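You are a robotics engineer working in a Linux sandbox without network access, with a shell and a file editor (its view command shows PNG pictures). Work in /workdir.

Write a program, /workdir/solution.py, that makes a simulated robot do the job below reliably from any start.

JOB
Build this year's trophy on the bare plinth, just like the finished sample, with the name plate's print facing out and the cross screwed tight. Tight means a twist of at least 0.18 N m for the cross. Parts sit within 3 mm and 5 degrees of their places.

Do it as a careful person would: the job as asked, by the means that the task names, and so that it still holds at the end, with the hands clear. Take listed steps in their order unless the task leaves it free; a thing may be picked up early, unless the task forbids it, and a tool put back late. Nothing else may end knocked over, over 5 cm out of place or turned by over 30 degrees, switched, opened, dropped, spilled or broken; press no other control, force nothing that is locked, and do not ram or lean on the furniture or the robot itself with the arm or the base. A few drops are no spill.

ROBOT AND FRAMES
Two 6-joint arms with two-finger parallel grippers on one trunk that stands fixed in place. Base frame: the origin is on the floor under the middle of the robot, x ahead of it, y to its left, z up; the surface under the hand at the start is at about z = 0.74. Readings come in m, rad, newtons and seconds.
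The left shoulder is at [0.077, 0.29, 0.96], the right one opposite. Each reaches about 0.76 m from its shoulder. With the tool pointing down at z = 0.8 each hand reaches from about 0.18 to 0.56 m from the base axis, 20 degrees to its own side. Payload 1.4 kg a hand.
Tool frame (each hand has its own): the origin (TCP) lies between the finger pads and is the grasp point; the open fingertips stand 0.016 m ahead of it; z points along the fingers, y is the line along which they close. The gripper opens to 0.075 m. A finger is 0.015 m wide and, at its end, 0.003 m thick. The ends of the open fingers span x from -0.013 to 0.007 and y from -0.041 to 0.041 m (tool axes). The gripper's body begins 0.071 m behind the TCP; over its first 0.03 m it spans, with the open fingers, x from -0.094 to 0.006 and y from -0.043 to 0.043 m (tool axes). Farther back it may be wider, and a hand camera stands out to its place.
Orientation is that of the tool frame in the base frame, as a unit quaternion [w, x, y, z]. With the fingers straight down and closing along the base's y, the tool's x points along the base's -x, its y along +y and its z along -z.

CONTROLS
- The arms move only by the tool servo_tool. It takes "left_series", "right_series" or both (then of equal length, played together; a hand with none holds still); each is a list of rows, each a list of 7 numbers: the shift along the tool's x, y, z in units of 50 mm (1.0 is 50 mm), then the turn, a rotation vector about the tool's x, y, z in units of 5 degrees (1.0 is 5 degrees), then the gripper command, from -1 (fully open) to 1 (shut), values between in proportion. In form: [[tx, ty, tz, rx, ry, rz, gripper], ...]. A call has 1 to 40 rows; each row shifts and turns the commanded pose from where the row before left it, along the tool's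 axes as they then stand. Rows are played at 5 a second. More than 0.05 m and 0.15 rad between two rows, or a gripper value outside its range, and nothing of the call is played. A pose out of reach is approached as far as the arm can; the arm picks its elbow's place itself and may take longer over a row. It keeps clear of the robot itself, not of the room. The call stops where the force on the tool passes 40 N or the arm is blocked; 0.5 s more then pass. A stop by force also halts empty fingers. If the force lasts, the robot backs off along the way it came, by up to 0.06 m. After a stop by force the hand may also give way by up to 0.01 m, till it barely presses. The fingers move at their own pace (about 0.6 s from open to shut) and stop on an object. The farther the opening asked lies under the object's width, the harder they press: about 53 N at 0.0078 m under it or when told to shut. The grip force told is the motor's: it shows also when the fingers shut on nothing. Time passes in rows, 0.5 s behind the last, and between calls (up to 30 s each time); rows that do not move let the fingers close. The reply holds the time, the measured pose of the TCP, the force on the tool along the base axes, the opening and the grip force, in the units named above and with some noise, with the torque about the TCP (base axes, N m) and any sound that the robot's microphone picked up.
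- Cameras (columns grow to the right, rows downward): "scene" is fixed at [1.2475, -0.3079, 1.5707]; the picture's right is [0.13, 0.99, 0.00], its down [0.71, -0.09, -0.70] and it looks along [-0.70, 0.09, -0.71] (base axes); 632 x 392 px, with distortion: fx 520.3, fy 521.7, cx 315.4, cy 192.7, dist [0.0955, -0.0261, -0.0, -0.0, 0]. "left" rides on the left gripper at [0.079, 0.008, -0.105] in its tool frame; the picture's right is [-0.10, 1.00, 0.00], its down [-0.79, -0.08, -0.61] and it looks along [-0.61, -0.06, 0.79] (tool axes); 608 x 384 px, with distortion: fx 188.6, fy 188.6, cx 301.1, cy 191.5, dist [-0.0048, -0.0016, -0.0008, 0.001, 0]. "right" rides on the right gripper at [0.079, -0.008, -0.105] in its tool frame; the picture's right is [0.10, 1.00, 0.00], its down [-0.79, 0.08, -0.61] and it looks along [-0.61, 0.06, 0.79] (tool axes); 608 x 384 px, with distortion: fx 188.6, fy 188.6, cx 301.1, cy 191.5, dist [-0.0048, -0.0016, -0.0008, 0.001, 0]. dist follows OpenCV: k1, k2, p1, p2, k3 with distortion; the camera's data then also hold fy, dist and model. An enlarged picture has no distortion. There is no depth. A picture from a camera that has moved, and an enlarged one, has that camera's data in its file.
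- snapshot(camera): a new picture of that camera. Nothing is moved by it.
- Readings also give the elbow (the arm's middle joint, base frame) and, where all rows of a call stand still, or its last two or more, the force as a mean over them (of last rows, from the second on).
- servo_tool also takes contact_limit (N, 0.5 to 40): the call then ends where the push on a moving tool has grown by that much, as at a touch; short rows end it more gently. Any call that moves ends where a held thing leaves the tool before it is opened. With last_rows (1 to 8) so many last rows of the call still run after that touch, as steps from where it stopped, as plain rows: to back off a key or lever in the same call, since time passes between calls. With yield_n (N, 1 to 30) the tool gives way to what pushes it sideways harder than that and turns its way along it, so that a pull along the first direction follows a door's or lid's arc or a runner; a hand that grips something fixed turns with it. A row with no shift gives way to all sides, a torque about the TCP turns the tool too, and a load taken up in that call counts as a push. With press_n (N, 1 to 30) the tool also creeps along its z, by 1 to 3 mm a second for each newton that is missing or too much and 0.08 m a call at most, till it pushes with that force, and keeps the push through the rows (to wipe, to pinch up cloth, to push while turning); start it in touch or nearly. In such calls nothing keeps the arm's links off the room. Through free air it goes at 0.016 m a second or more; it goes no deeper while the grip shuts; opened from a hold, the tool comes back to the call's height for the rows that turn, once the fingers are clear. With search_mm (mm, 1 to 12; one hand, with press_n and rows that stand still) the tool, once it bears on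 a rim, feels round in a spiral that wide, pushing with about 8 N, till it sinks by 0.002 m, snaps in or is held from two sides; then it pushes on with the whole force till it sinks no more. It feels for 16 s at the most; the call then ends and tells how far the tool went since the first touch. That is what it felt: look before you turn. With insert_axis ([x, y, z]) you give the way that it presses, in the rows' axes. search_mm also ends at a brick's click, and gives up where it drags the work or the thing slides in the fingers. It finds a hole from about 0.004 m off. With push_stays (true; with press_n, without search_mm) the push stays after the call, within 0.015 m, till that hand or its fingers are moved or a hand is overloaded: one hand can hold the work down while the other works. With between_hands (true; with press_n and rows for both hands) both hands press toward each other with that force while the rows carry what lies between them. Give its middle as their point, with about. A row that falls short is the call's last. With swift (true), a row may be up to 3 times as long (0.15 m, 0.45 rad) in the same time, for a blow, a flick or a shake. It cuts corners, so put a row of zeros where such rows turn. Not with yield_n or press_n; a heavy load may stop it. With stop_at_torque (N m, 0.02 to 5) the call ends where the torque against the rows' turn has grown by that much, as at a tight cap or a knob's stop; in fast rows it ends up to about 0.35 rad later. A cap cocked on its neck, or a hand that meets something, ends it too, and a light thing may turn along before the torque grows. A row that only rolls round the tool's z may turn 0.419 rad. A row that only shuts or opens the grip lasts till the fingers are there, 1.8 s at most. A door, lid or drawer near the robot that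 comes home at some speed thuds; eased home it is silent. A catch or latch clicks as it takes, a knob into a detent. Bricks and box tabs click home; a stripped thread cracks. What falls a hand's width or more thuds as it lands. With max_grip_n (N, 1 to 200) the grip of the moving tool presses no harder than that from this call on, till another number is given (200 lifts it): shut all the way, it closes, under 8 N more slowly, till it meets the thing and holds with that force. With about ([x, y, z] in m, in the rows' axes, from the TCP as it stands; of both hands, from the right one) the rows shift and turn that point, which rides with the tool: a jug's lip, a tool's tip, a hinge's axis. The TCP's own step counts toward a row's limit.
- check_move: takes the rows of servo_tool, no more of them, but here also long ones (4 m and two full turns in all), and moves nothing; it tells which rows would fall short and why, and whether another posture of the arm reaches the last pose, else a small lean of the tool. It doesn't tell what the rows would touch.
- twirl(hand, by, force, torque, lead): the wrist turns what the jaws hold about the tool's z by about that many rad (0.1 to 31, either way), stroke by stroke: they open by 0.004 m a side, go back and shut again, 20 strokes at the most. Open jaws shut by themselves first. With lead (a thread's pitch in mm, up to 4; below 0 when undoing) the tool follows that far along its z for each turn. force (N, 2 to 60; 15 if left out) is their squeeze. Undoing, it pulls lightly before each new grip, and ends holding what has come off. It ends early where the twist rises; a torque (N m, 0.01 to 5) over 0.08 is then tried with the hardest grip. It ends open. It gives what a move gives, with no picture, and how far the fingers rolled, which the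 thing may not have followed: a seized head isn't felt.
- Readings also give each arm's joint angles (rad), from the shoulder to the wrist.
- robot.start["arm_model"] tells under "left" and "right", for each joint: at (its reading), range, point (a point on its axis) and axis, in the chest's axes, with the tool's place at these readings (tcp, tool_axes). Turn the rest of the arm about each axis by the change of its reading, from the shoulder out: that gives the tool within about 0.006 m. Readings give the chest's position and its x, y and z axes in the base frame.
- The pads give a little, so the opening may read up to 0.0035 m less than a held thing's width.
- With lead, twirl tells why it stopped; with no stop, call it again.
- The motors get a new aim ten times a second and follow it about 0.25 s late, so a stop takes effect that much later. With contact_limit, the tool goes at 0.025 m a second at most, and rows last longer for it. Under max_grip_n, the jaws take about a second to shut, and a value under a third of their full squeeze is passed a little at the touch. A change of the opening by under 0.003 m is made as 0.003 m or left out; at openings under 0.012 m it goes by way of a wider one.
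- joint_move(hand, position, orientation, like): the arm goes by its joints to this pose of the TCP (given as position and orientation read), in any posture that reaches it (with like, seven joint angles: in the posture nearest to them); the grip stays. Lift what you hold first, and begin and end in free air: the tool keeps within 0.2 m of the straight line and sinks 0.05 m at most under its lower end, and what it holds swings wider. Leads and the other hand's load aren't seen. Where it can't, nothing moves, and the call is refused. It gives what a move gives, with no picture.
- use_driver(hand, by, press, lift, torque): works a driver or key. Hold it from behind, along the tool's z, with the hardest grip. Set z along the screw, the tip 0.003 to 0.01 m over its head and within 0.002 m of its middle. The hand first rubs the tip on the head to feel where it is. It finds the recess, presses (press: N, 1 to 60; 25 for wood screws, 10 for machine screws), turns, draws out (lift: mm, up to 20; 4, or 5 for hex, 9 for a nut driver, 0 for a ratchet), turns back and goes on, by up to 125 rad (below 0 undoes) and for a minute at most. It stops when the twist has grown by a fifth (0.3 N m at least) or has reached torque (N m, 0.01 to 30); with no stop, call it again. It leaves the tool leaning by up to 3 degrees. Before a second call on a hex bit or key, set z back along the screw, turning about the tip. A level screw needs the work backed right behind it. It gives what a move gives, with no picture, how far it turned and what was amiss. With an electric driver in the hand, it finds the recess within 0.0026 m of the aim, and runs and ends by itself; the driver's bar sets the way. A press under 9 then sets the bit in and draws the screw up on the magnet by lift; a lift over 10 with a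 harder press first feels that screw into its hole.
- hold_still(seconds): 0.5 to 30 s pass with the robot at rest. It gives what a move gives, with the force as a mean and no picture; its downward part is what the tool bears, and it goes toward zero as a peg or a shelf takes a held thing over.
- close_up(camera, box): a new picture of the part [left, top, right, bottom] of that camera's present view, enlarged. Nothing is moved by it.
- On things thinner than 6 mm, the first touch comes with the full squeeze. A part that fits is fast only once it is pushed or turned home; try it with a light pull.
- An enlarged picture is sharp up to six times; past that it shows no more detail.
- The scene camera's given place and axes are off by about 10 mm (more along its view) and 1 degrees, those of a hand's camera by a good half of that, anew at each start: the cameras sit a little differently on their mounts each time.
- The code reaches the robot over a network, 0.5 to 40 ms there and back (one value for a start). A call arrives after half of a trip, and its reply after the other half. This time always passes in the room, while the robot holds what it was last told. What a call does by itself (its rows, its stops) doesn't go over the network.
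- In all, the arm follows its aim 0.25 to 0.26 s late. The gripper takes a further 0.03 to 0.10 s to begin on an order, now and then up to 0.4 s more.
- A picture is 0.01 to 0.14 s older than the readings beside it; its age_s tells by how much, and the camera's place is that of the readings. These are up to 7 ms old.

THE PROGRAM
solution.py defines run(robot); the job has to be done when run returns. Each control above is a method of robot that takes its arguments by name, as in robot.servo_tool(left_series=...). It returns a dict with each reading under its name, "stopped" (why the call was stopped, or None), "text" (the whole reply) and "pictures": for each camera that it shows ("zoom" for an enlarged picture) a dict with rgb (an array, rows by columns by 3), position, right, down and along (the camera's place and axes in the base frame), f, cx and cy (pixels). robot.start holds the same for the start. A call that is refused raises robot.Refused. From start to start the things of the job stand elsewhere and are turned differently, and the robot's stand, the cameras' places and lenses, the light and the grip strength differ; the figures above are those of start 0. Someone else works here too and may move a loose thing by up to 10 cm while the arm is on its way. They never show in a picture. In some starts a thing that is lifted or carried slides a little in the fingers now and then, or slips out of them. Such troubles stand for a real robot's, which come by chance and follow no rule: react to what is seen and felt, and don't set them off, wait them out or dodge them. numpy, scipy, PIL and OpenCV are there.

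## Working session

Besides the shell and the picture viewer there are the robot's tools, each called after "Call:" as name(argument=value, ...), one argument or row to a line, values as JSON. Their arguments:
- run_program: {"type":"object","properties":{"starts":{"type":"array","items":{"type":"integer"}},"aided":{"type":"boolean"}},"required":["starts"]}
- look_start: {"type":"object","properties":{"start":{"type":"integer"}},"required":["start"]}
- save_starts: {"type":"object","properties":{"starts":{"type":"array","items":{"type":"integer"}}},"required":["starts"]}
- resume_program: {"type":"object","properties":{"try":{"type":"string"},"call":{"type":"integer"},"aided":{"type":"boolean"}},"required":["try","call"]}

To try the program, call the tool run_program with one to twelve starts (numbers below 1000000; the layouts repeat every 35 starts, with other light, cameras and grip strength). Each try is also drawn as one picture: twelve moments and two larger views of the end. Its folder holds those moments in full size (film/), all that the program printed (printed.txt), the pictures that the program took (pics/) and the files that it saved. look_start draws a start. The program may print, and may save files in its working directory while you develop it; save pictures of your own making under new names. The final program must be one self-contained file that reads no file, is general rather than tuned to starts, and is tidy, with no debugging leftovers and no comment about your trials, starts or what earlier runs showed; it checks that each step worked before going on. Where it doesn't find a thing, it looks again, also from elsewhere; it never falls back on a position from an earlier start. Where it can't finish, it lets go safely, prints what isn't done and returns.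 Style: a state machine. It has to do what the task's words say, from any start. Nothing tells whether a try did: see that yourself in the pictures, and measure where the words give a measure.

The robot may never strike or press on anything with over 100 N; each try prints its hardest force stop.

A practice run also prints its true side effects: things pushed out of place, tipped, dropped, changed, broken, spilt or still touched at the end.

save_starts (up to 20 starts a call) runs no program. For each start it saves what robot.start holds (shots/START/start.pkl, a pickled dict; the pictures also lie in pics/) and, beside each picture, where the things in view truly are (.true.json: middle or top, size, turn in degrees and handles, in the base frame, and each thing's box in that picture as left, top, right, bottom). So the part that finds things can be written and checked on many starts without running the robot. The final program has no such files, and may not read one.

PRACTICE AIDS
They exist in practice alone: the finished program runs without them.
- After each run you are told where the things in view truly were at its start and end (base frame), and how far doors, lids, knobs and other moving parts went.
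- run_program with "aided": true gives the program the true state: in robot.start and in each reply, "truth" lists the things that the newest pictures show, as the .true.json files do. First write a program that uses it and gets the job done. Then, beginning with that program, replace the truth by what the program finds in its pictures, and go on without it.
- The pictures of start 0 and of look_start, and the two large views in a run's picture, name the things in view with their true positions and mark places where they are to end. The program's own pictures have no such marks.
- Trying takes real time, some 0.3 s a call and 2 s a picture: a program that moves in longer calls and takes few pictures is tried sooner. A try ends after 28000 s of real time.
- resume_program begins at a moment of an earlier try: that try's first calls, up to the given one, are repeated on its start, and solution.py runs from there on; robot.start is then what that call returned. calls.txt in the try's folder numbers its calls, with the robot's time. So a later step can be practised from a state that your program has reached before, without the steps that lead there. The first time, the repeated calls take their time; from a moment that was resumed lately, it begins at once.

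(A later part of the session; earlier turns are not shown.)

```bash
cd /workdir && cat dev/i_job.py
```

```text
# ---------------------------------------------------------------- the job

CARRYING_GRIP, HARDEST_GRIP = 30, 200       # newtons
HOLDING_DOWN = 22                           # newtons on the plinth while the cross is turned
TIGHT = 0.3                                 # N m as read, well above what the job asks
POST_OPENING = 26 * MM                      # lets the fingers swing freely about the top of the cross


class State(Enum):
    CALIBRATE = auto()
    SURVEY = auto()
    CHOOSE = auto()
    PICK = auto()
    ROUTE = auto()
    SET_DOWN = auto()
    INSERT_PLATE = auto()
    THREAD = auto()
    START_CROSS = auto()
    TIGHTEN = auto()
    INSPECT = auto()
    RECOVER = auto()
    FINISH = auto()
    DONE = auto()


class Job:
    """The state machine. Each state is a method that returns the next state or raises Trouble."""

    def __init__(self, robot):
        self.robot = robot
        self.arms = [Arm(robot, side) for side in ("left", "right")]
        self.arms[0].other, self.arms[1].other = self.arms[::-1]
        self.bench = Bench()
        self.lookout = Lookout(self.arms, self.bench)
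        self.state = State.CALIBRATE
        self.name = None            # the thing that is being worked on
        self.arm = self.arms[0]     # the arm that works on it
        self.hold = None            # its pose in that hand, while it is held
        self.width = 0.0            # the opening with which it was taken
        self.last_place = None      # its pose when it was last known
        self.engaged = False        # it is on the rod or in the slot, though still held
        self.tight = False
        self.steps, self.troubles, self.given_up = Counter(), Counter(), set()

    def run(self):
        while self.state is not State.DONE:
            checkpoint(self, self.state.name + '_' + str(self.name))
            note('==', self.state.name, self.name)
            try:
                self.steps[self.name] += 1
                self.state = getattr(self, self.state.name.lower())()
            except (Trouble, self.robot.Refused) as trouble:
                print("Trouble in %s: %s" % (self.state.name, trouble))
                self.troubles[self.name] += 1
                self.state = State.RECOVER
            if self.state is not State.DONE and (self.troubles[self.name] > 12 or self.steps[self.name] > 60):
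                self.state = State.FINISH

    @property
    def held(self):
        """The pose of the thing in the hand."""
        return self.arm.tool @ self.hold

    # -------- finding

    def calibrate(self):
        self.lookout.calibrate()
        return State.SURVEY

    def survey(self):
        self.lookout.survey(list(SHAPES))
        return State.CHOOSE

    def choose(self):
        bench = self.bench
        name = next((name for name in SHAPES if name not in bench.built and name not in self.given_up), None)
        if name is None:
            return State.INSPECT if self.tight else State.TIGHTEN
        if name != self.name:
            self.name, self.last_place = name, None
        if name not in bench.loose:
            self.lookout.survey([name], self.arm.tool[:3, 3] if self.last_place is None else self.last_place[:3, 3])
        if name not in bench.loose:
            raise Trouble("the %s was not found" % name)
        return State.PICK

    # -------- taking and leaving

    def pick(self):
        bench, name = self.bench, self.name
        frame = self.last_place = bench.loose[name]
        grasps = plan_grasps(self.arms, bench, name, frame)
        if not grasps:
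            del bench.loose[name]
            raise Trouble("no hand can get at the %s" % name)
        grasp = min(grasps, key=lambda grasp: grasp.cost + self.troubles[name] * self.lookout.random.random())
        arm, tool = grasp.arm, frame @ inverse(grasp.hold)
        note('pick',name,arm.side,lean_of(tool)/DEG,heading_of(tool)/DEG,grasp.cost,grasp.opening)
        self.arm = arm
        self.lookout.rest(arm.other, bench.obstacles())
        arm.set_opening(grasp.opening)
        arm.go(arm.posture(shifted(tool, APPROACH * UP)), bench.obstacles())
        self.lookout.scan(arm)
        if bench.loose.get(name) is not frame or arm.clearance(arm.posture(tool), bench.things([name]), alone=True)[0] < 0.002:
            return State.CHOOSE
        seen = self.lookout.measure(arm, name, frame, 0.012, looseness(name, frame, 0.06))
        if seen is None:
            del bench.loose[name]
            self.lookout.scan(arm)
            raise Trouble("the %s is not where it was" % name)
        frame = followed(frame, seen, AT_REST[name].middle)
        arm.glide([shifted(frame @ inverse(grasp.hold), lift * UP) for lift in (0.034, 0.004)])
        seen = self.lookout.measure(arm, name, frame, 0.003, looseness(name, frame, 0.03))
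        if seen is not None:
            frame = followed(frame, seen, AT_REST[name].middle)
        arm.settle(frame @ inverse(grasp.hold), (0.0012, 0.0012, 0.0007), PAD_POINT)
        arm.set_opening(0, max_grip_n=CARRYING_GRIP)
        hold, self.width = inverse(arm.tool) @ frame, arm.opening
        across = apply(hold, SHAPES[name].points)[:, 1]
        note('closed',arm.opening/MM,np.ptp(across)/MM)
        del bench.loose[name]
        if not 0.001 < arm.opening < np.ptp(across) + 0.003:
            raise Trouble("the fingers did not close on the %s" % name)
        self.hold = shifted(hold, (0, -(across.min() + across.max()) / 2, 0))
        if name == "name plate":
            bench.loose["holder"], bench.holder_empty = frame, True
        arm.glide([shifted(arm.tool, APPROACH * UP)])
        return State.ROUTE

    def check_hold(self):
        """Measures how the thing sits in the fingers."""
        arm, shape = self.arm, SHAPES[self.name]
        for shift, swing in ((0.003, 0), (0.008, 0), (0.008, 0.2), (0.008, -0.2), (0.008, 0.45), (0.008, -0.45)):
            slid = pose(turn([0, swing, 0]), PAD_POINT) @ pose(None, -PAD_POINT) @ self.hold
            seen = self.lookout.measure(arm, self.name, arm.tool @ slid, shift, 13 * shift, 1.1)
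            if seen is not None:
                self.hold = inverse(arm.tool) @ seen
                arm.load = np.c_[apply(self.hold, shape.middle)[None], np.linalg.norm(shape.points - shape.middle, axis=1).max()]
                return
        raise Trouble("the %s is not seen in the hand" % self.name)

    def route(self):
        """Decides what is to be done with the thing in the hand."""
        self.check_hold()
        if self.name == "name plate":
            return State.INSERT_PLATE
        if self.troubles[self.name] % 4 == 3 or not deliverable(self.arm, self.bench, self.name, self.hold[None], self.width)[0]:
            return State.SET_DOWN
        return State.THREAD if self.name in STACK else State.START_CROSS

    def release(self):
        self.last_place, self.hold, self.arm.load, self.engaged = self.held, None, None, False
        self.arm.set_opening(self.width + 0.016)

    def set_down(self):
        """Leaves the thing on free table, where it can be taken better."""
        arm, bench, name = self.arm, self.bench, self.name
        frame = plan_relay(arm, bench, name, self.hold, self.last_place)
        tool = frame @ inverse(self.hold)
        note('relay',frame[:3,3],lean_of(tool)/DEG,heading_of(tool)/DEG)
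        self.lookout.rest(arm.other, bench.obstacles())
        arm.go(arm.posture(shifted(tool, APPROACH * UP)), bench.obstacles())
        self.check_hold()
        arm.glide([shifted(frame @ inverse(self.hold), -0.004 * UP)], 0.006)
        self.release()
        arm.glide([shifted(arm.tool, APPROACH * UP)])
        self.lookout.scan(arm)
        self.troubles[name] += self.troubles[name] % 4 == 3
        return State.CHOOSE

    # -------- the name plate

    def sight_slot(self, plinth, shift):
        """The plinth's pose as the carrying arm sees it, and how far the plate's foot is from the slot's mouth."""
        arm, into = self.arm, inverse(self.arm.camera)
        view = arm.look(np.vstack([apply(plinth, PLINTH_POINTS), apply(self.held, PLATE.corners)]), 1.1)
        below = [apply(into @ plinth, block((-70, -50), (-40, 40), (-12, -4)))] if self.engaged else []
        plate = fit_thing(view, PLATE, into @ self.held, 0.002, 0.02, arm.finger_covers() + below)
        slot = fit_plinth(view, into @ plinth, shift, 0.015, arm.finger_covers() + [apply(plate.frame, PLATE.points)])
        miss = twist(inverse(slot.frame @ pose(None, (SLOT_X, 0, 0))) @ plate.frame)
        note('slot',plate.support,twist(inverse(into@self.held)@plate.frame)/MM,slot.support,'miss',miss/MM,fit=(PLATE.pieces,plate.frame),f2=(PLINTH_FACE,slot.frame),f3=(SLOT_RIM,slot.frame),f4=(SLOT,slot.frame))
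        if plate.support < 0.5 or slot.support < 0.6:
            raise Trouble("the name plate or its slot was not found in the picture")
        self.hold = inverse(arm.tool) @ arm.camera @ plate.frame
        return arm.camera @ slot.frame, miss

    def insert_plate(self):
        arm, bench, plinth = self.arm, self.bench, self.bench.plinth

        def tool_at(height):
            return plinth @ pose(None, (SLOT_X, 0, height)) @ inverse(self.hold)

        self.lookout.rest(arm.other, bench.obstacles())
        arm.load = None
        arm.go(arm.posture(tool_at(0.04)), bench.obstacles())
        self.check_hold()
        plinth, miss = self.sight_slot(plinth, 0.008)
        arm.glide([tool_at(0.008)], free=True)
        for attempt in range(4):
            for _ in range(5):
                plinth, miss = self.sight_slot(plinth, 0.003)
                if np.all(np.abs(miss - [0, 0, 0.003, 0, 0, 0]) < [0.0004, 0.0006, 0.0015, 0.03, 0.03, 0.008]):
                    break
                note('settle',arm.settle(tool_at(0.003), (0.0003, 0.0005, 0.001), self.hold[:3, 3], 0.004))
            arm.glide([shifted(arm.tool, -0.009 * UP)], 0.002)
            plinth, miss = self.sight_slot(plinth, 0.002)
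            if miss[2] < -0.003:
                break
            arm.glide([tool_at(0.006)], 0.003, free=True)
        else:
            raise Trouble("the name plate did not go into its slot")
        self.engaged = True
        arm.glide([tool_at(-SLOT_DEPTH - 0.002)], 0.002)
        self.release()
        arm.glide([shifted(arm.tool, APPROACH * UP)])
        bench.built.append(self.name)
        plinth = arm.camera @ self.lookout.measure_plinth(arm)
        self.lookout.measure(arm, self.name, plinth @ goal_on_plinth(self.name), 0.003, 0.05)
        return State.CHOOSE

    # -------- the rod

    def sight_rod(self, seen_plinth):
        """Where the rod's tip is, as the carrying arm reckons places, and how far the held part's foot is from it.

        Each camera tells how far the part is from the rod across its line of sight; the two look from different sides.
        """
        arm, watcher, shape, bench = self.arm, self.arm.other, SHAPES[self.name], self.bench
        lowest = STACK_HEIGHTS.get(self.name, STACK_HEIGHTS["crown"])
        region = np.vstack([apply(self.held, shape.corners), apply(bench.plinth, max(lowest, 0.12) * UP)])
        planes = []
        for looker in (arm, watcher):
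            view, into = looker.look(region, 1.3), inverse(looker.camera)
            covers = [apply(into @ arm.tool, piece) for piece in fingers(arm.opening)] + looker.finger_covers()
            fit = fit_thing(view, shape, into @ self.held, 0.002 if looker is arm else 0.006, 0.03, covers)
            covers += [apply(fit.frame, shape.points)]
            plinth, doubt = (seen_plinth, 0.003) if looker is watcher else (into @ bench.plinth, 0.008)
            rod = fit_rod(view, plinth, lowest, doubt, covers) if self.name in STACK else fit_tip(view, plinth, doubt, covers)
            normal = unit(np.cross(rod.frame[:3, 2], rod.frame[:3, 3]))
            note(looker.side,fit.support,(twist(inverse(into@self.held)@fit.frame)/MM).round(1),'rod',rod.support,normal@fit.frame[:3,3]/MM,normal@fit.frame[:3,2]/DEG,fit=(shape.pieces,fit.frame),fit2=(ROD if self.name in STACK else ROD_TIP,rod.frame))
            if fit.support < 0.5 or rod.support < 0.35:
                raise Trouble("the %s or the rod was not found in the %s picture" % (self.name, looker.side))
            planes.append(np.r_[looker.camera[:3, :3] @ normal, normal @ fit.frame[:3, 3], normal @ fit.frame[:3, 2]])
            if looker is arm:
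                self.hold = arm.mount @ fit.frame
        planes = np.array(planes)
        offset, tilt = np.linalg.solve(planes[:, :2], planes[:, 3:]).T
        ray, eye = inverse(seen_plinth)[:3, :3] @ fit.frame[:3, 3], inverse(seen_plinth)[:3, 3]
        height = eye[2] + ray[2] * ((offset - eye[:2]) @ ray[:2]) / (ray[:2] @ ray[:2]) - ROD_LENGTH
        note('sight',offset/MM,height/MM,'tilt',tilt/DEG)
        return pose(turn([tilt[1], -tilt[0], 0]) @ self.held[:3, :3], self.held[:3, 3] - np.r_[offset, height]), height

    def put_on_tip(self, aside, depth):
        """Aligns the held part over the rod, watched by the other arm, and lowers it by turning the shoulder alone."""
        arm, bench = self.arm, self.bench
        tip = bench.plinth @ pose(None, ROD_LENGTH * UP)
        heading = outward_of(arm, tip) + aside
        self.lookout.rest(arm.other, bench.obstacles())
        arm.go(arm.posture(shifted(carrying(tip, self.hold, heading), 0.04 * UP)), bench.obstacles())
        self.check_hold()
        tool = carrying(tip, self.hold, heading)
        postures = arm.posture(np.array([shifted(tool, lift * UP) for lift in (0.02, 0.06, -0.04, -0.1)]))
        seen_plinth = self.lookout.watch_rod(arm.other, arm, postures[arm.linkage.slack(postures) > 0])
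        arm.glide([shifted(tool, 0.012 * UP)])
        for _ in range(7):
            tip, height = self.sight_rod(seen_plinth)
            entry = arm.posture(tip @ inverse(self.hold))
            shoulder = -np.eye(6)[1] / arm.linkage.jacobian(entry, tip[:3, 3])[2, 1]
            hover = arm.linkage.forward(entry - 0.004 * shoulder)
            miss = (hover @ self.hold - self.held)[:3, 3]
            if np.hypot(*miss[:2]) < 0.0006 and abs(miss[2]) < 0.003:
                break
            note('settle',miss/MM,arm.settle(hover, (0.0004, 0.0004, 0.0015), self.hold[:3, 3]))
        else:
            raise Trouble("the %s did not come to rest over the rod" % self.name)
        arm.move(arm.joints + (height + depth) * shoulder, 0.003)
        return seen_plinth, *self.sight_rod(seen_plinth)

    def back_off(self):
        self.arm.glide([shifted(self.arm.tool, 0.015 * UP - 0.04 * level(heading_of(self.arm.tool)))])

    def thread(self):
        arm, bench, name = self.arm, self.bench, self.name
        seen_plinth, tip, height = self.put_on_tip((0, 0.2, -0.2)[self.troubles[name] % 3], 0.008)
        if height > -0.003:
            raise Trouble("the %s did not go on the rod" % name)
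        self.engaged, arm.load = True, None
        depths = np.arange(height, STACK_HEIGHTS[name] - ROD_LENGTH, -0.002)
        postures = arm.posture(np.array([shifted(tip, depth * UP) for depth in depths]).reshape(-1, 4, 4) @ inverse(self.hold))
        free = (arm.linkage.slack(postures) > 0.03) & (arm.clearance(postures, bench.obstacles(STACK)) > 0.002)
        count = int(np.argmin(np.r_[free, False]))
        if count:
            note('lower to',depths[count-1]/MM,'of',depths[-1]/MM)
            arm.move(postures[:count], 0.006)
        self.release()
        self.back_off()
        bench.built.append(name)
        self.lookout.measure(arm.other, name, arm.other.camera @ seen_plinth @ goal_on_plinth(name), 0.003)
        return State.CHOOSE

    # -------- the cross

    def screwing(self, cross, hold, start, end):
        """The postures that turn the held cross between two headings and follow its thread."""
        return self.arm.posture(np.array([carrying(shifted(cross, THREAD_PITCH * (heading - start) / (2 * np.pi) * UP), hold, heading)
                                          for heading in np.linspace(start, end, 2 + int(abs(end - start) / (4 * DEG)))[1:]]))

    def start_cross(self):
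        """Sets the cross on the rod's thread and gives it a first turn."""
        arm, bench = self.arm, self.bench
        seen_plinth, tip, height = self.put_on_tip(0.5, 0.006)
        self.lookout.rest(arm.other, bench.obstacles())
        note('first yaw',bearing(self.held[:3,0])/DEG,bearing(bench.plinth[:3,0])/DEG);peek(self,'cross')
        arm.move(self.screwing(shifted(tip, (height - 0.0015) * UP), self.hold, heading_of(arm.tool), outward_of(arm, tip) - 38 * DEG), 0.006)
        self.release()
        self.back_off()
        bench.built.append("cross")
        peek(self,'cross')
        return State.TIGHTEN

    def hold_down(self, arm, sweep):
        bench = self.bench
        tool = plan_hold_down(arm, bench, sweep)
        arm.set_opening(0.0, max_grip_n=CARRYING_GRIP)
        arm.go(arm.posture(shifted(tool, APPROACH * UP)), bench.obstacles())
        tool = shifted(tool, (arm.camera @ self.lookout.measure_plinth(arm) - bench.plinth)[:3, 3])
        arm.glide([shifted(tool, 0.003 * UP)])
        arm.glide([shifted(tool, -0.002 * UP)], 0.004)
        arm.press(FINGER_CORNERS[0], -HOLDING_DOWN * UP)
        note('pressed',(arm.tool-tool)[:3,3]/MM,arm.force)

    def find_cross(self, cross, shift, yaw):
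        seen = self.lookout.measure(self.arm, "cross", cross, shift, (0.01, 0.01, yaw))
        if seen is None:
            raise Trouble("the cross is not seen on the rod")
        return followed(cross, seen, CROSS.middle)

    def tighten(self):
        """Turns the cross by its square top, a quarter turn at a time, while the other hand holds the plinth down."""
        bench = self.bench
        cross = standing(*apply(bench.plinth, (ROD_LENGTH - 0.002) * UP), bearing(self.last_place[:3, 0]))
        arm, lean, last = plan_strokes(self.arms, bench, cross)
        self.arm = arm
        self.lookout.rest(arm.other, bench.obstacles())
        arm.set_opening(POST_OPENING)
        arm.go(arm.posture(turning_grip(cross, last + 45 * DEG, lean, 0.03)), bench.obstacles())
        cross = self.find_cross(cross, 0.008, 0.1)
        self.hold_down(arm.other, arm.posture(np.array([turning_grip(cross, last + step * 25 * DEG, lean) for step in range(5)])))
        arm.glide([turning_grip(cross, last + 45 * DEG, lean, 0.004)])
        turned = 0.0
        while not self.tight:
            if turned > 8 * 2 * np.pi:
                raise Trouble("the cross turns without getting tight")
            first = last + 100 * DEG - (last + 100 * DEG - bearing(cross[:3, 0])) % (90 * DEG)
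            arm.move(arm.posture(np.array([turning_grip(cross, heading, lean, 0.004)
                                           for heading in np.linspace(heading_of(arm.tool), first, 20)])), 0.02, free=True)
            cross = self.find_cross(cross, 0.003, 0.1)
            first += wrap(4 * (bearing(cross[:3, 0]) - first)) / 4
            arm.settle(turning_grip(cross, first, lean), (0.001, 0.001, 0.0007), PAD_POINT)
            arm.set_opening(0, max_grip_n=HARDEST_GRIP)
            width, hold, first = arm.opening, inverse(arm.tool) @ cross, heading_of(arm.tool)
            if not 0.007 < width < 0.012:
                raise Trouble("the fingers did not close on the top of the cross")
            marks, log = np.linspace(first, last, 2 + int((first - last) / (20 * DEG))), []
            for start, end in zip(marks, marks[1:]):
                arm.follow(self.screwing(cross, hold, start, end), 0.006)
                log.append((arm.twist, (arm.opening - width) / MM))
                self.tight = arm.twist > 1.5 * TIGHT or arm.twist > TIGHT and arm.opening > width + 0.0005
                if self.tight:
                    break
            turned += first - heading_of(arm.tool)
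            note('stroke',turned/DEG,width/MM,np.array(log).T.ravel(),(cross[2,3]-bench.plinth[2,3])/MM)
            cross = self.last_place = followed(cross, arm.tool @ hold, CROSS.middle)
            arm.play([arm.links + SAG])
            arm.set_opening(POST_OPENING)
            if int(turned / DEG / 90) % 6 == 0: peek(self,'cross')
        peek(self,'cross')
        for each in (arm, arm.other):
            each.glide([shifted(each.tool, APPROACH * UP)])
        return State.INSPECT

    # -------- ending

    def inspect(self):
        return State.FINISH

    def recover(self):
        if self.troubles[self.name] > STOP_AFTER: return State.DONE
        arm = self.arm
        if self.hold is not None and (self.engaged or arm.opening < 0.5 * self.width):
            self.release()
        if self.hold is None:
            arm.set_opening(max(arm.opening + 0.01, 0.04))
        for each in (arm, arm.other):
            if workable(each, [each.tool], (0.03,), 0.0)[0]:
                each.glide([shifted(each.tool, 0.03 * UP)], free=True)
        if self.bench.plinth is None:
            return State.CALIBRATE
        return State.CHOOSE if self.hold is None else State.ROUTE

    def finish(self):
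        for arm in self.arms:
            self.lookout.rest(arm, self.bench.obstacles())
        return State.DONE
```

```bash
cd /workdir && cat dev/g_plan.py dev/x_dev.py dev/x_truth.py dev/e20.py mk.sh p.sh
```

```text
# ---------------------------------------------------------------- the table, and ways to take things

TABLE = 0.74
TALLEST = 0.25              # nothing on the table stands higher than this
GRID = np.mgrid[0.14:0.87:0.04, -0.72:0.73:0.04].reshape(2, -1).T       # places at which the table is looked at
PAD_POINT = np.array([3.5, 0, 12.5]) * MM       # where the pads meet a thing, in the tool's frame
APPROACH = 0.045            # the hand comes straight down from this far above a grasp


def footprint(points):
    """The least upright box around some points."""
    (x, y), (length, width), degrees = cv2.minAreaRect(np.float32(points[:, :2]) * 1000)
    return prism(x * MM, y * MM, points[:, 2].max(), length * MM, width * MM, degrees * DEG)


def solid(shape, frame):
    """The obstacle that a thing makes."""
    points = apply(frame, shape.points)
    if (isinstance(shape, TurnedPart) or shape is CROSS) and abs(frame[2, 2]) > 0.95:
        return prism(*frame[:2, 3], points[:, 2].max(), radius=shape.radius)
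    return footprint(points)


class Bench:
    """What is known of the table and the things on it."""

    def __init__(self):
        self.table = TABLE
        self.bare = np.zeros(len(GRID), bool)       # where the table's top has been seen
        self.plinth = self.sample = None
        self.loose = {}                             # poses of the things that lie on the table
        self.built = []                             # names of the things that are in place on the plinth
        self.holder_empty = False
        self.clutter = []                           # obstacles for whatever else was seen

    def enter(self, name, frame):
        self.loose[name] = frame
        self.clutter = [thing for thing in self.clutter if distances([thing], frame[:3, 3]) > 0.005]

    def add_clutter(self, obstacle):
        """Of two estimates of one thing, the lower one is kept."""
        same = [thing for thing in self.clutter if np.linalg.norm(thing[:2] - obstacle[:2]) < 0.025]
        self.clutter = [thing for thing in self.clutter if np.linalg.norm(thing[:2] - obstacle[:2]) >= 0.025]
        self.clutter.append(min(same + [obstacle], key=lambda thing: thing[2]))

    @property
    def grid(self):
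        return np.c_[GRID, np.full(len(GRID), self.table)]

    def room(self):
        """The table, and walls to either side beyond which there may be anything."""
        sides = np.r_[GRID[self.bare, 1], -0.62, 0.5]
        return [prism(0.5, 0, self.table, 1.4, 3.0), prism(0.5, sides.min() - 0.5, 2.0, 2.0, 1.0),
                prism(0.5, sides.max() + 0.5, 2.0, 2.0, 1.0)]

    def unknown(self):
        """The obstacles while it is not known what stands where."""
        return self.obstacles() + [prism(0.8, 0, self.table + TALLEST, 0.9, 3.0), prism(0.5, 0, self.table + 0.06, 1.0, 3.0)]

    def covers(self, camera, name, place):
        """The other things that stand between a camera and a place, in the camera's frame."""
        solids = [apply(frame, AT_REST[other].points) for other, frame in self.loose.items() if other != name]
        solids += [apply(self.plinth, np.vstack(placed(other))) for other in self.built
                   if other != name and (name not in self.built or other == "name plate")]
        if name not in self.built:
            solids += [apply(self.plinth, piece) for piece in PLINTH_BLOCK + ROD]
        solids = [apply(inverse(camera), points) for points in solids]
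        return [points for points in solids if points[:, 2].min() > 0.005
                and np.linalg.norm(points.mean(0)) < np.linalg.norm(place - camera[:3, 3])]

    def trophies(self, without=()):
        """The obstacles that the plinth, what is built on it and the sample make."""
        found = []
        for plinth, names in ((self.plinth, set(self.built) - set(without)), (self.sample, SHAPES)):
            if plinth is not None:
                found += [footprint(apply(plinth, PLINTH_POINTS))]
                found += [solid(SHAPES[name], plinth @ goal_on_plinth(name)) for name in names]
        if self.plinth is not None and "rod" not in without:
            found.append(prism(*apply(self.plinth, ROD_LENGTH * UP), radius=ROD_RADIUS))
        return found

    def things(self, without=()):
        return (self.clutter + self.trophies(without)
                + [solid(AT_REST[name], frame) for name, frame in self.loose.items() if name not in without])

    def obstacles(self, without=()):
        return self.room() + self.things(without)

    def free_spots(self, name):
        near = cdist(GRID, GRID) < 0.06
        return self.grid[(near @ self.bare.astype(int) >= 7) & (distances(self.things([name]), self.grid) > 0.05)]


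def pinching(point, floor, heading, lean):
    """The tool's pose with its pads over a point and its lowest corner at a height."""
    axes = leaning(heading, lean)
    position = point - axes @ PAD_POINT
    position[2] = floor - np.min(FINGER_CORNERS @ axes[2])
    return pose(axes, position)


def heading_of(tool):
    return wrap(bearing(tool[:3, 1]) - np.pi / 2)


def lean_of(tool):
    return float(np.arctan2(-tool[2, 0], -tool[2, 2]))


def carrying(frame, hold, heading):
    """The tool's pose that holds a thing at a pose, turned about the thing's upright to give a heading."""
    swing = heading - heading_of(frame @ inverse(hold))
    return pose(turn(swing * UP) @ frame[:3, :3], frame[:3, 3]) @ inverse(hold)


def outward_of(arm, frame):
    return bearing(frame[:3, 3] - arm.linkage.base)


def workable(arm, tools, lifts, slack=0.07):
    """For each tool pose: does the arm reach it at all these heights above it?"""
    lifted = np.stack([shifted(np.array(tools), lift * UP) for lift in lifts], 1)
    return arm.linkage.slack(arm.posture(lifted)).min(1) > slack


def grasp_choices(name, frame, outward):
    """Families of tool poses that take a resting thing: the opening that they need, and each pose with its cost."""
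    place, leans = frame[:3, 3], np.arange(-24, 58, 3) * DEG

    def family(point, floor, headings, best_lean, weight, extra=0.0):
        return [(pinching(point, floor, heading, lean), weight * abs(lean - best_lean * DEG) + abs(wrap(heading - outward)) + extra)
                for lean in leans for heading in headings]

    if name == "name plate":
        ahead = bearing(frame[:3, 0]) + np.array([0, np.pi])
        return [(WIDEST, family(place, place[2] + 18 * MM, ahead, 39, 4) + family(place, place[2] + 27 * MM, ahead, 39, 4, 2)),
                (0.022, family(place, place[2] + 20 * MM, ahead + np.pi / 2, 24, 2, 1))]
    if name == "cross":
        along = bearing(frame[:3, 2]) + np.array([0, np.pi])
        bar, middle = apply(frame, [26 * MM * UP, CROSS.middle])
        return [(0.048, family(bar, bar[2] - 4.5 * MM, along, -6, 4)),
                (0.058, family(middle, bar[2] - 4.5 * MM, along + np.pi / 2, 30, 2, 1))]
    part = STACK[name]
    return [(min(WIDEST, part.width + 0.016), family(place, place[2] + part.pinch, outward + np.arange(-135, 136, 15) * DEG, 44, 6))]


def deliverable(arm, bench, name, holds, opening):
    """For each way of holding a thing: can the arm bring it to its place on the plinth?"""
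    if name == "name plate":
        tools = bench.plinth @ goal_on_plinth(name) @ np.linalg.inv(holds)
        good = workable(arm, tools, (0, 0.05))
        for lift in (0, 0.03):
            postures = arm.posture(shifted(tools[good], lift * UP))
            good[good] = arm.clearance(postures, bench.obstacles([name]), opening, alone=True) > 0.006
        return good
    tip = bench.plinth @ pose(None, ROD_LENGTH * UP)
    tools = [carrying(tip, hold, outward_of(arm, tip)) for hold in holds]
    steep = np.array([lean_of(tool) > (60 if name == "cross" else 33) * DEG and abs(tool[2, 1]) < 0.3 for tool in tools])
    return steep & workable(arm, tools, (0.04, 0, -0.01) if name == "cross" else (0.04, 0, -0.05))


Grasp = namedtuple("Grasp", "cost arm hold opening direct")


def plan_grasps(arms, bench, name, frame):
    """The ways to take a thing, the best first. Those that lead straight to its place come before all others."""
    grasps, things, shape = [], bench.things([name]) + bench.room()[1:], SHAPES[name]
    marks = apply(frame, (shape.middle + shape.corners) / 2)
    for arm in arms:
        for opening, choices in grasp_choices(name, frame, outward_of(arm, frame)):
            tools, costs = map(np.array, zip(*choices))
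            keep = workable(arm, tools, (0, APPROACH))
            if not keep.any():
                continue
            tools, holds, postures = tools[keep], np.linalg.inv(tools[keep]) @ frame, arm.posture(tools[keep])
            gaps = np.minimum(*(arm.clearance(arm.posture(shifted(tools, lift * UP)), things, opening, alone=True)
                                for lift in (0, APPROACH)))
            heights = arm.clearance(postures, bench.room()[:1], opening, alone=True)
            hidden = sum(weight * ~arm.sees(arm.posture(shifted(tools, lift * UP)), marks, things, opening, True).all(1)
                         for lift, weight in ((APPROACH, 4), (0.004, 2)))
            direct = deliverable(arm, bench, name, holds, opening)
            reach = np.linalg.norm(frame[:2, 3] - arm.linkage.base[:2])
            costs = costs[keep] + np.maximum(0.02 - gaps, 0) * 250 + hidden + 3 * reach + 20 * ~direct
            grasps += [Grasp(costs[index], arm, holds[index], opening, direct[index])
                       for index in np.flatnonzero((gaps > 0.003) & (heights > 0.0005) & (direct | (name != "name plate")))]
    return sorted(grasps, key=lambda grasp: grasp.cost)


def plan_relay(arm, bench, name, hold, lay):
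    """A pose on free table in which the arm can leave a thing lying as it lay, for a better grasp."""
    shape, arms = SHAPES[name], (arm, arm.other)
    rest = resting(shape, lay[:3, :3])
    frames = np.array([standing(*spot, yaw) @ rest for spot in bench.free_spots(name) for yaw in np.arange(0, 360, 20) * DEG]
                      ).reshape(-1, 4, 4)
    frames = frames[workable(arm, frames @ inverse(hold), (0, APPROACH), 0.12)]
    gaps = arm.clearance(arm.posture(frames @ inverse(hold)), bench.things([name]) + bench.room()[1:], arm.opening + 0.016, True)
    frames, gaps = frames[gaps > 0.015], gaps[gaps > 0.015]
    costs = [min(6 * abs(np.linalg.norm(frame[:2, 3] - each.linkage.base[:2]) - 0.42)
                 + np.hypot(*frame[:2, 2]) * abs(wrap(bearing(frame[:3, 2]) - outward_of(each, frame))) for each in arms)
             + 0.5 * abs(wrap(heading_of(frame @ inverse(hold)) - outward_of(arm, frame))) - 50 * min(gap, 0.04)
             for frame, gap in zip(frames, gaps)]
    trials = [(grasp.cost, index) for index in np.argsort(costs)[:10]
              for grasp in plan_grasps(arms, bench, name, frames[index])[:1]]
    if not trials:
        raise Trouble("there is no free place to put the %s" % name)
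    return frames[min(trials)[1]]


def turning_grip(cross, heading, lean, lift=0.0):
    """The tool's pose on the top of the cross as it stands on the rod."""
    return pinching(cross[:3, 3], cross[2, 3] + 33 * MM + lift, heading, lean)


def plan_strokes(arms, bench, cross):
    """The arm and the lean that leave most room for quarter turns of the cross, and the heading at which they end."""
    best = []
    for arm, lean in ((arm, lean) for arm in arms for lean in np.array([55, 62, 69]) * DEG):
        headings = outward_of(arm, cross) + np.arange(-70, 71, 5) * DEG
        postures = arm.posture(np.array([turning_grip(cross, heading, lean) for heading in headings]))
        gaps = arm.clearance(postures, bench.obstacles(SHAPES), 0.026, alone=True)
        room = np.minimum(np.minimum(arm.linkage.slack(postures), 0.3), np.nan_to_num(gaps) * 25)
        best += [(room[first:first + 21].min() - 0.002 * abs(first - 4) - 0.3 * (lean - 55 * DEG), arm, lean, headings[first + 1])
                 for first in range(9)]
    room, *choice = max(best, key=lambda choice: choice[0])
    if room < -0.02:
        raise Trouble("neither arm can turn the cross")
    return choice


def plan_hold_down(arm, bench, sweep):
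    """The pose in which a shut hand bears on the plinth, clear of the other arm's postures."""
    points = apply(bench.plinth, block((-8, -35), (-46, 46), (0,)))
    choices = [(pinching(point, point[2], outward_of(arm, bench.plinth) + aside, lean), abs(lean - 0.6) + abs(aside) / 2 + index // 2)
               for index, point in enumerate(points) for lean in np.arange(20, 61, 5) * DEG for aside in np.arange(-70, 71, 10) * DEG]
    tools, costs = map(np.array, zip(*choices))
    keep = workable(arm, tools, (0, APPROACH))
    gaps = np.inf
    for lift in (0.012, APPROACH):
        postures = arm.posture(shifted(tools[keep], lift * UP))
        gaps = np.minimum(gaps, np.minimum(arm.clearance(postures, bench.obstacles(), 0.0, alone=True) + 0.01,
                                           arm.apart(postures, arm.other, sweep, 0.0)))
    if not np.any(gaps > 0.012):
        raise Trouble("the %s hand has no room to hold the plinth down" % arm.side)
    return tools[keep][np.argmin(costs[keep] - 200 * np.minimum(gaps, 0.021))]

import pickle,os,time,traceback
np.set_printoptions(precision=2,suppress=True,linewidth=200)
DEV=dict(calls=0,shots=[],t0=time.time())
class Counted:
    def __init__(s,r): s.r=r;s.start=r.start;s.Refused=r.Refused
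    def __getattr__(s,n):
        def f(**k):
            DEV['calls']+=1;x=getattr(s.r,n)(**k)
            if x.get('stopped') or 'sound' in x['text'].lower(): print('   !',DEV['calls'],x.get('stopped'),[l for l in x['text'].split('\n') if 'sound' in l.lower()])
            for t in x.get('truth',()): DEV.setdefault('T',{})[t['name']]=t
            return x
        return f
    def __reduce__(s): return (int,())
def note(*a,shot=None,**k):
    if shot:
        A,p=shot;DEV['shots'].append(dict(pic={k:v for k,v in p.items() if k!='rgb'},jpg=cv2.imencode('.png',p['rgb'])[1],side=A.side,links=A.links,camera=A.camera,mount=A.mount,w=A.opening,call=DEV['calls'],colour=A.table_colour,fits=[],notes=[]));return
    text=' '.join('%.2f'%x if isinstance(x,float) else str(x) for x in a)
    if k and DEV['shots']: DEV['shots'][-1]['fits']+=list(k.values());DEV['shots'][-1]['notes'].append(text)
    if a: print('%d[%d]'%(DEV['calls'],len(DEV['shots'])-1),text,flush=True)
def checkpoint(J,label):
    for A in J.arms: A.reply={k:v for k,v in A.reply.items() if k!='pictures'}
    pickle.dump((J.__dict__ and flat(J),DEV['calls'],DEV.get('T')),open('ck_%04d_%s.pkl'%(DEV['calls'],label.replace(' ','_')),'wb'))
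class Pk(pickle.Pickler):
    def persistent_id(s,o): return o.__name__ if isinstance(o,type) and globals().get(o.__name__) is o and o.__module__==__name__ else None
class Up(pickle.Unpickler):
    def persistent_load(s,n): return globals()[n]
def flat(J):
    import io;b=io.BytesIO();Pk(b).dump(J);return b.getvalue()
def restore(path,robot):
    import io;b,DEV['calls'],DEV['T']=pickle.load(open(path,'rb'));J=Up(io.BytesIO(b)).load()
    for A in J.arms: A.robot=robot
    return J
def run(robot):
    robot=Counted(robot);DEV['T']={t['name']:t for t in robot.start.get('truth',())}
    try: main(robot)
    except Exception: traceback.print_exc()
    pickle.dump(DEV['shots'],open('shots.pkl','wb'));print('real time %.0f'%(time.time()-DEV['t0']))

def true_frame(n,t,table=.74):
    x,y,z=t['centre'];yaw=t['yaw']*DEG
    if n=='cross': return standing(x,y,z+table-.74,yaw)@pose(turn([t['tilt']*DEG,0,0]))@pose(None,(0,0,-.02))
    if n in('name plate','holder'): return standing(x,y,table+.003,yaw+np.pi/2)
    if n in('bare plinth','finished trophy'): return standing(x,y,table+.03,yaw+np.pi/2)@pose(None,(.008,0,0))
    return standing(x,y,table)
def fill(B,T,plinth=False):
    P=true_frame('bare plinth',T['bare plinth'])
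    if plinth: B.plinth=P
    d=B.plinth[:3,3]-P[:3,3]
    for n,t in T.items():
        if n in SHAPES and n not in B.built: B.loose[n]=shifted(true_frame(n,t),d)
    B.sample=true_frame('finished trophy',T['finished trophy']) if 'finished trophy' in T else shifted(P,(.4,.08,0))
    B.bare=(GRID[:,1]>P[1,3]-.6)&(GRID[:,1]<P[1,3]+.6)&(GRID[:,0]>P[0,3]-.22)
    B.clutter=[prism(P[0,3]+.225,P[1,3]+.29,.785,.04,.08),prism(P[0,3]+.37,P[1,3]-.49,.93,radius=.06)]
def compare(B,T):
    for n in ['bare plinth','finished trophy',*SHAPES]:
        f={'bare plinth':B.plinth,'finished trophy':B.sample}.get(n,B.loose.get(n))
        if n not in T or f is None: print('   cmp',n,'found' if f is not None else 'MISSING','' if n in T else 'no truth');continue
        t=true_frame(n,T[n]);print('   cmp',n,((f-t)[:3,3]/MM).round(0),'%.0f'%(turn_vector(f[:3,:3]@t[:3,:3].T)[2]/DEG),end=';')
    print('\n   clutter',np.array(B.clutter))
STOP_AFTER=3
def peek(J,n):
    if not DEV.get('T'): return
    T={t['name']:t for t in J.robot.snapshot(camera='scene').get('truth',())}
    print('      truth',[(t['centre'],t['yaw'],t['tilt']) for t in (T.get(n),T.get('bare plinth')) if t])
def main(robot):
    if RESUME: J=restore(RESUME,robot);J.robot=robot
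    else: J=Job(robot)
    J.run()
#!/bin/bash
# usage: [R=checkpoint] mk.sh file...   (dev files after the library)
cd /workdir/dev && cat a_geo.py b_shapes.py c_view.py d_body.py e_arm.py f_find.py g_plan.py h_sight.py i_job.py $(for f in "$@"; do echo $f.py; done) > ../solution.py && echo "RESUME='$R'" >> ../solution.py && python3 -m py_compile ../solution.py && rm -rf ../__pycache__
cat /workdir/runs/$1/printed.txt 2>/dev/null | sed 's/  */ /g' | grep -v '^$' | cut -c1-${2:-200}
```

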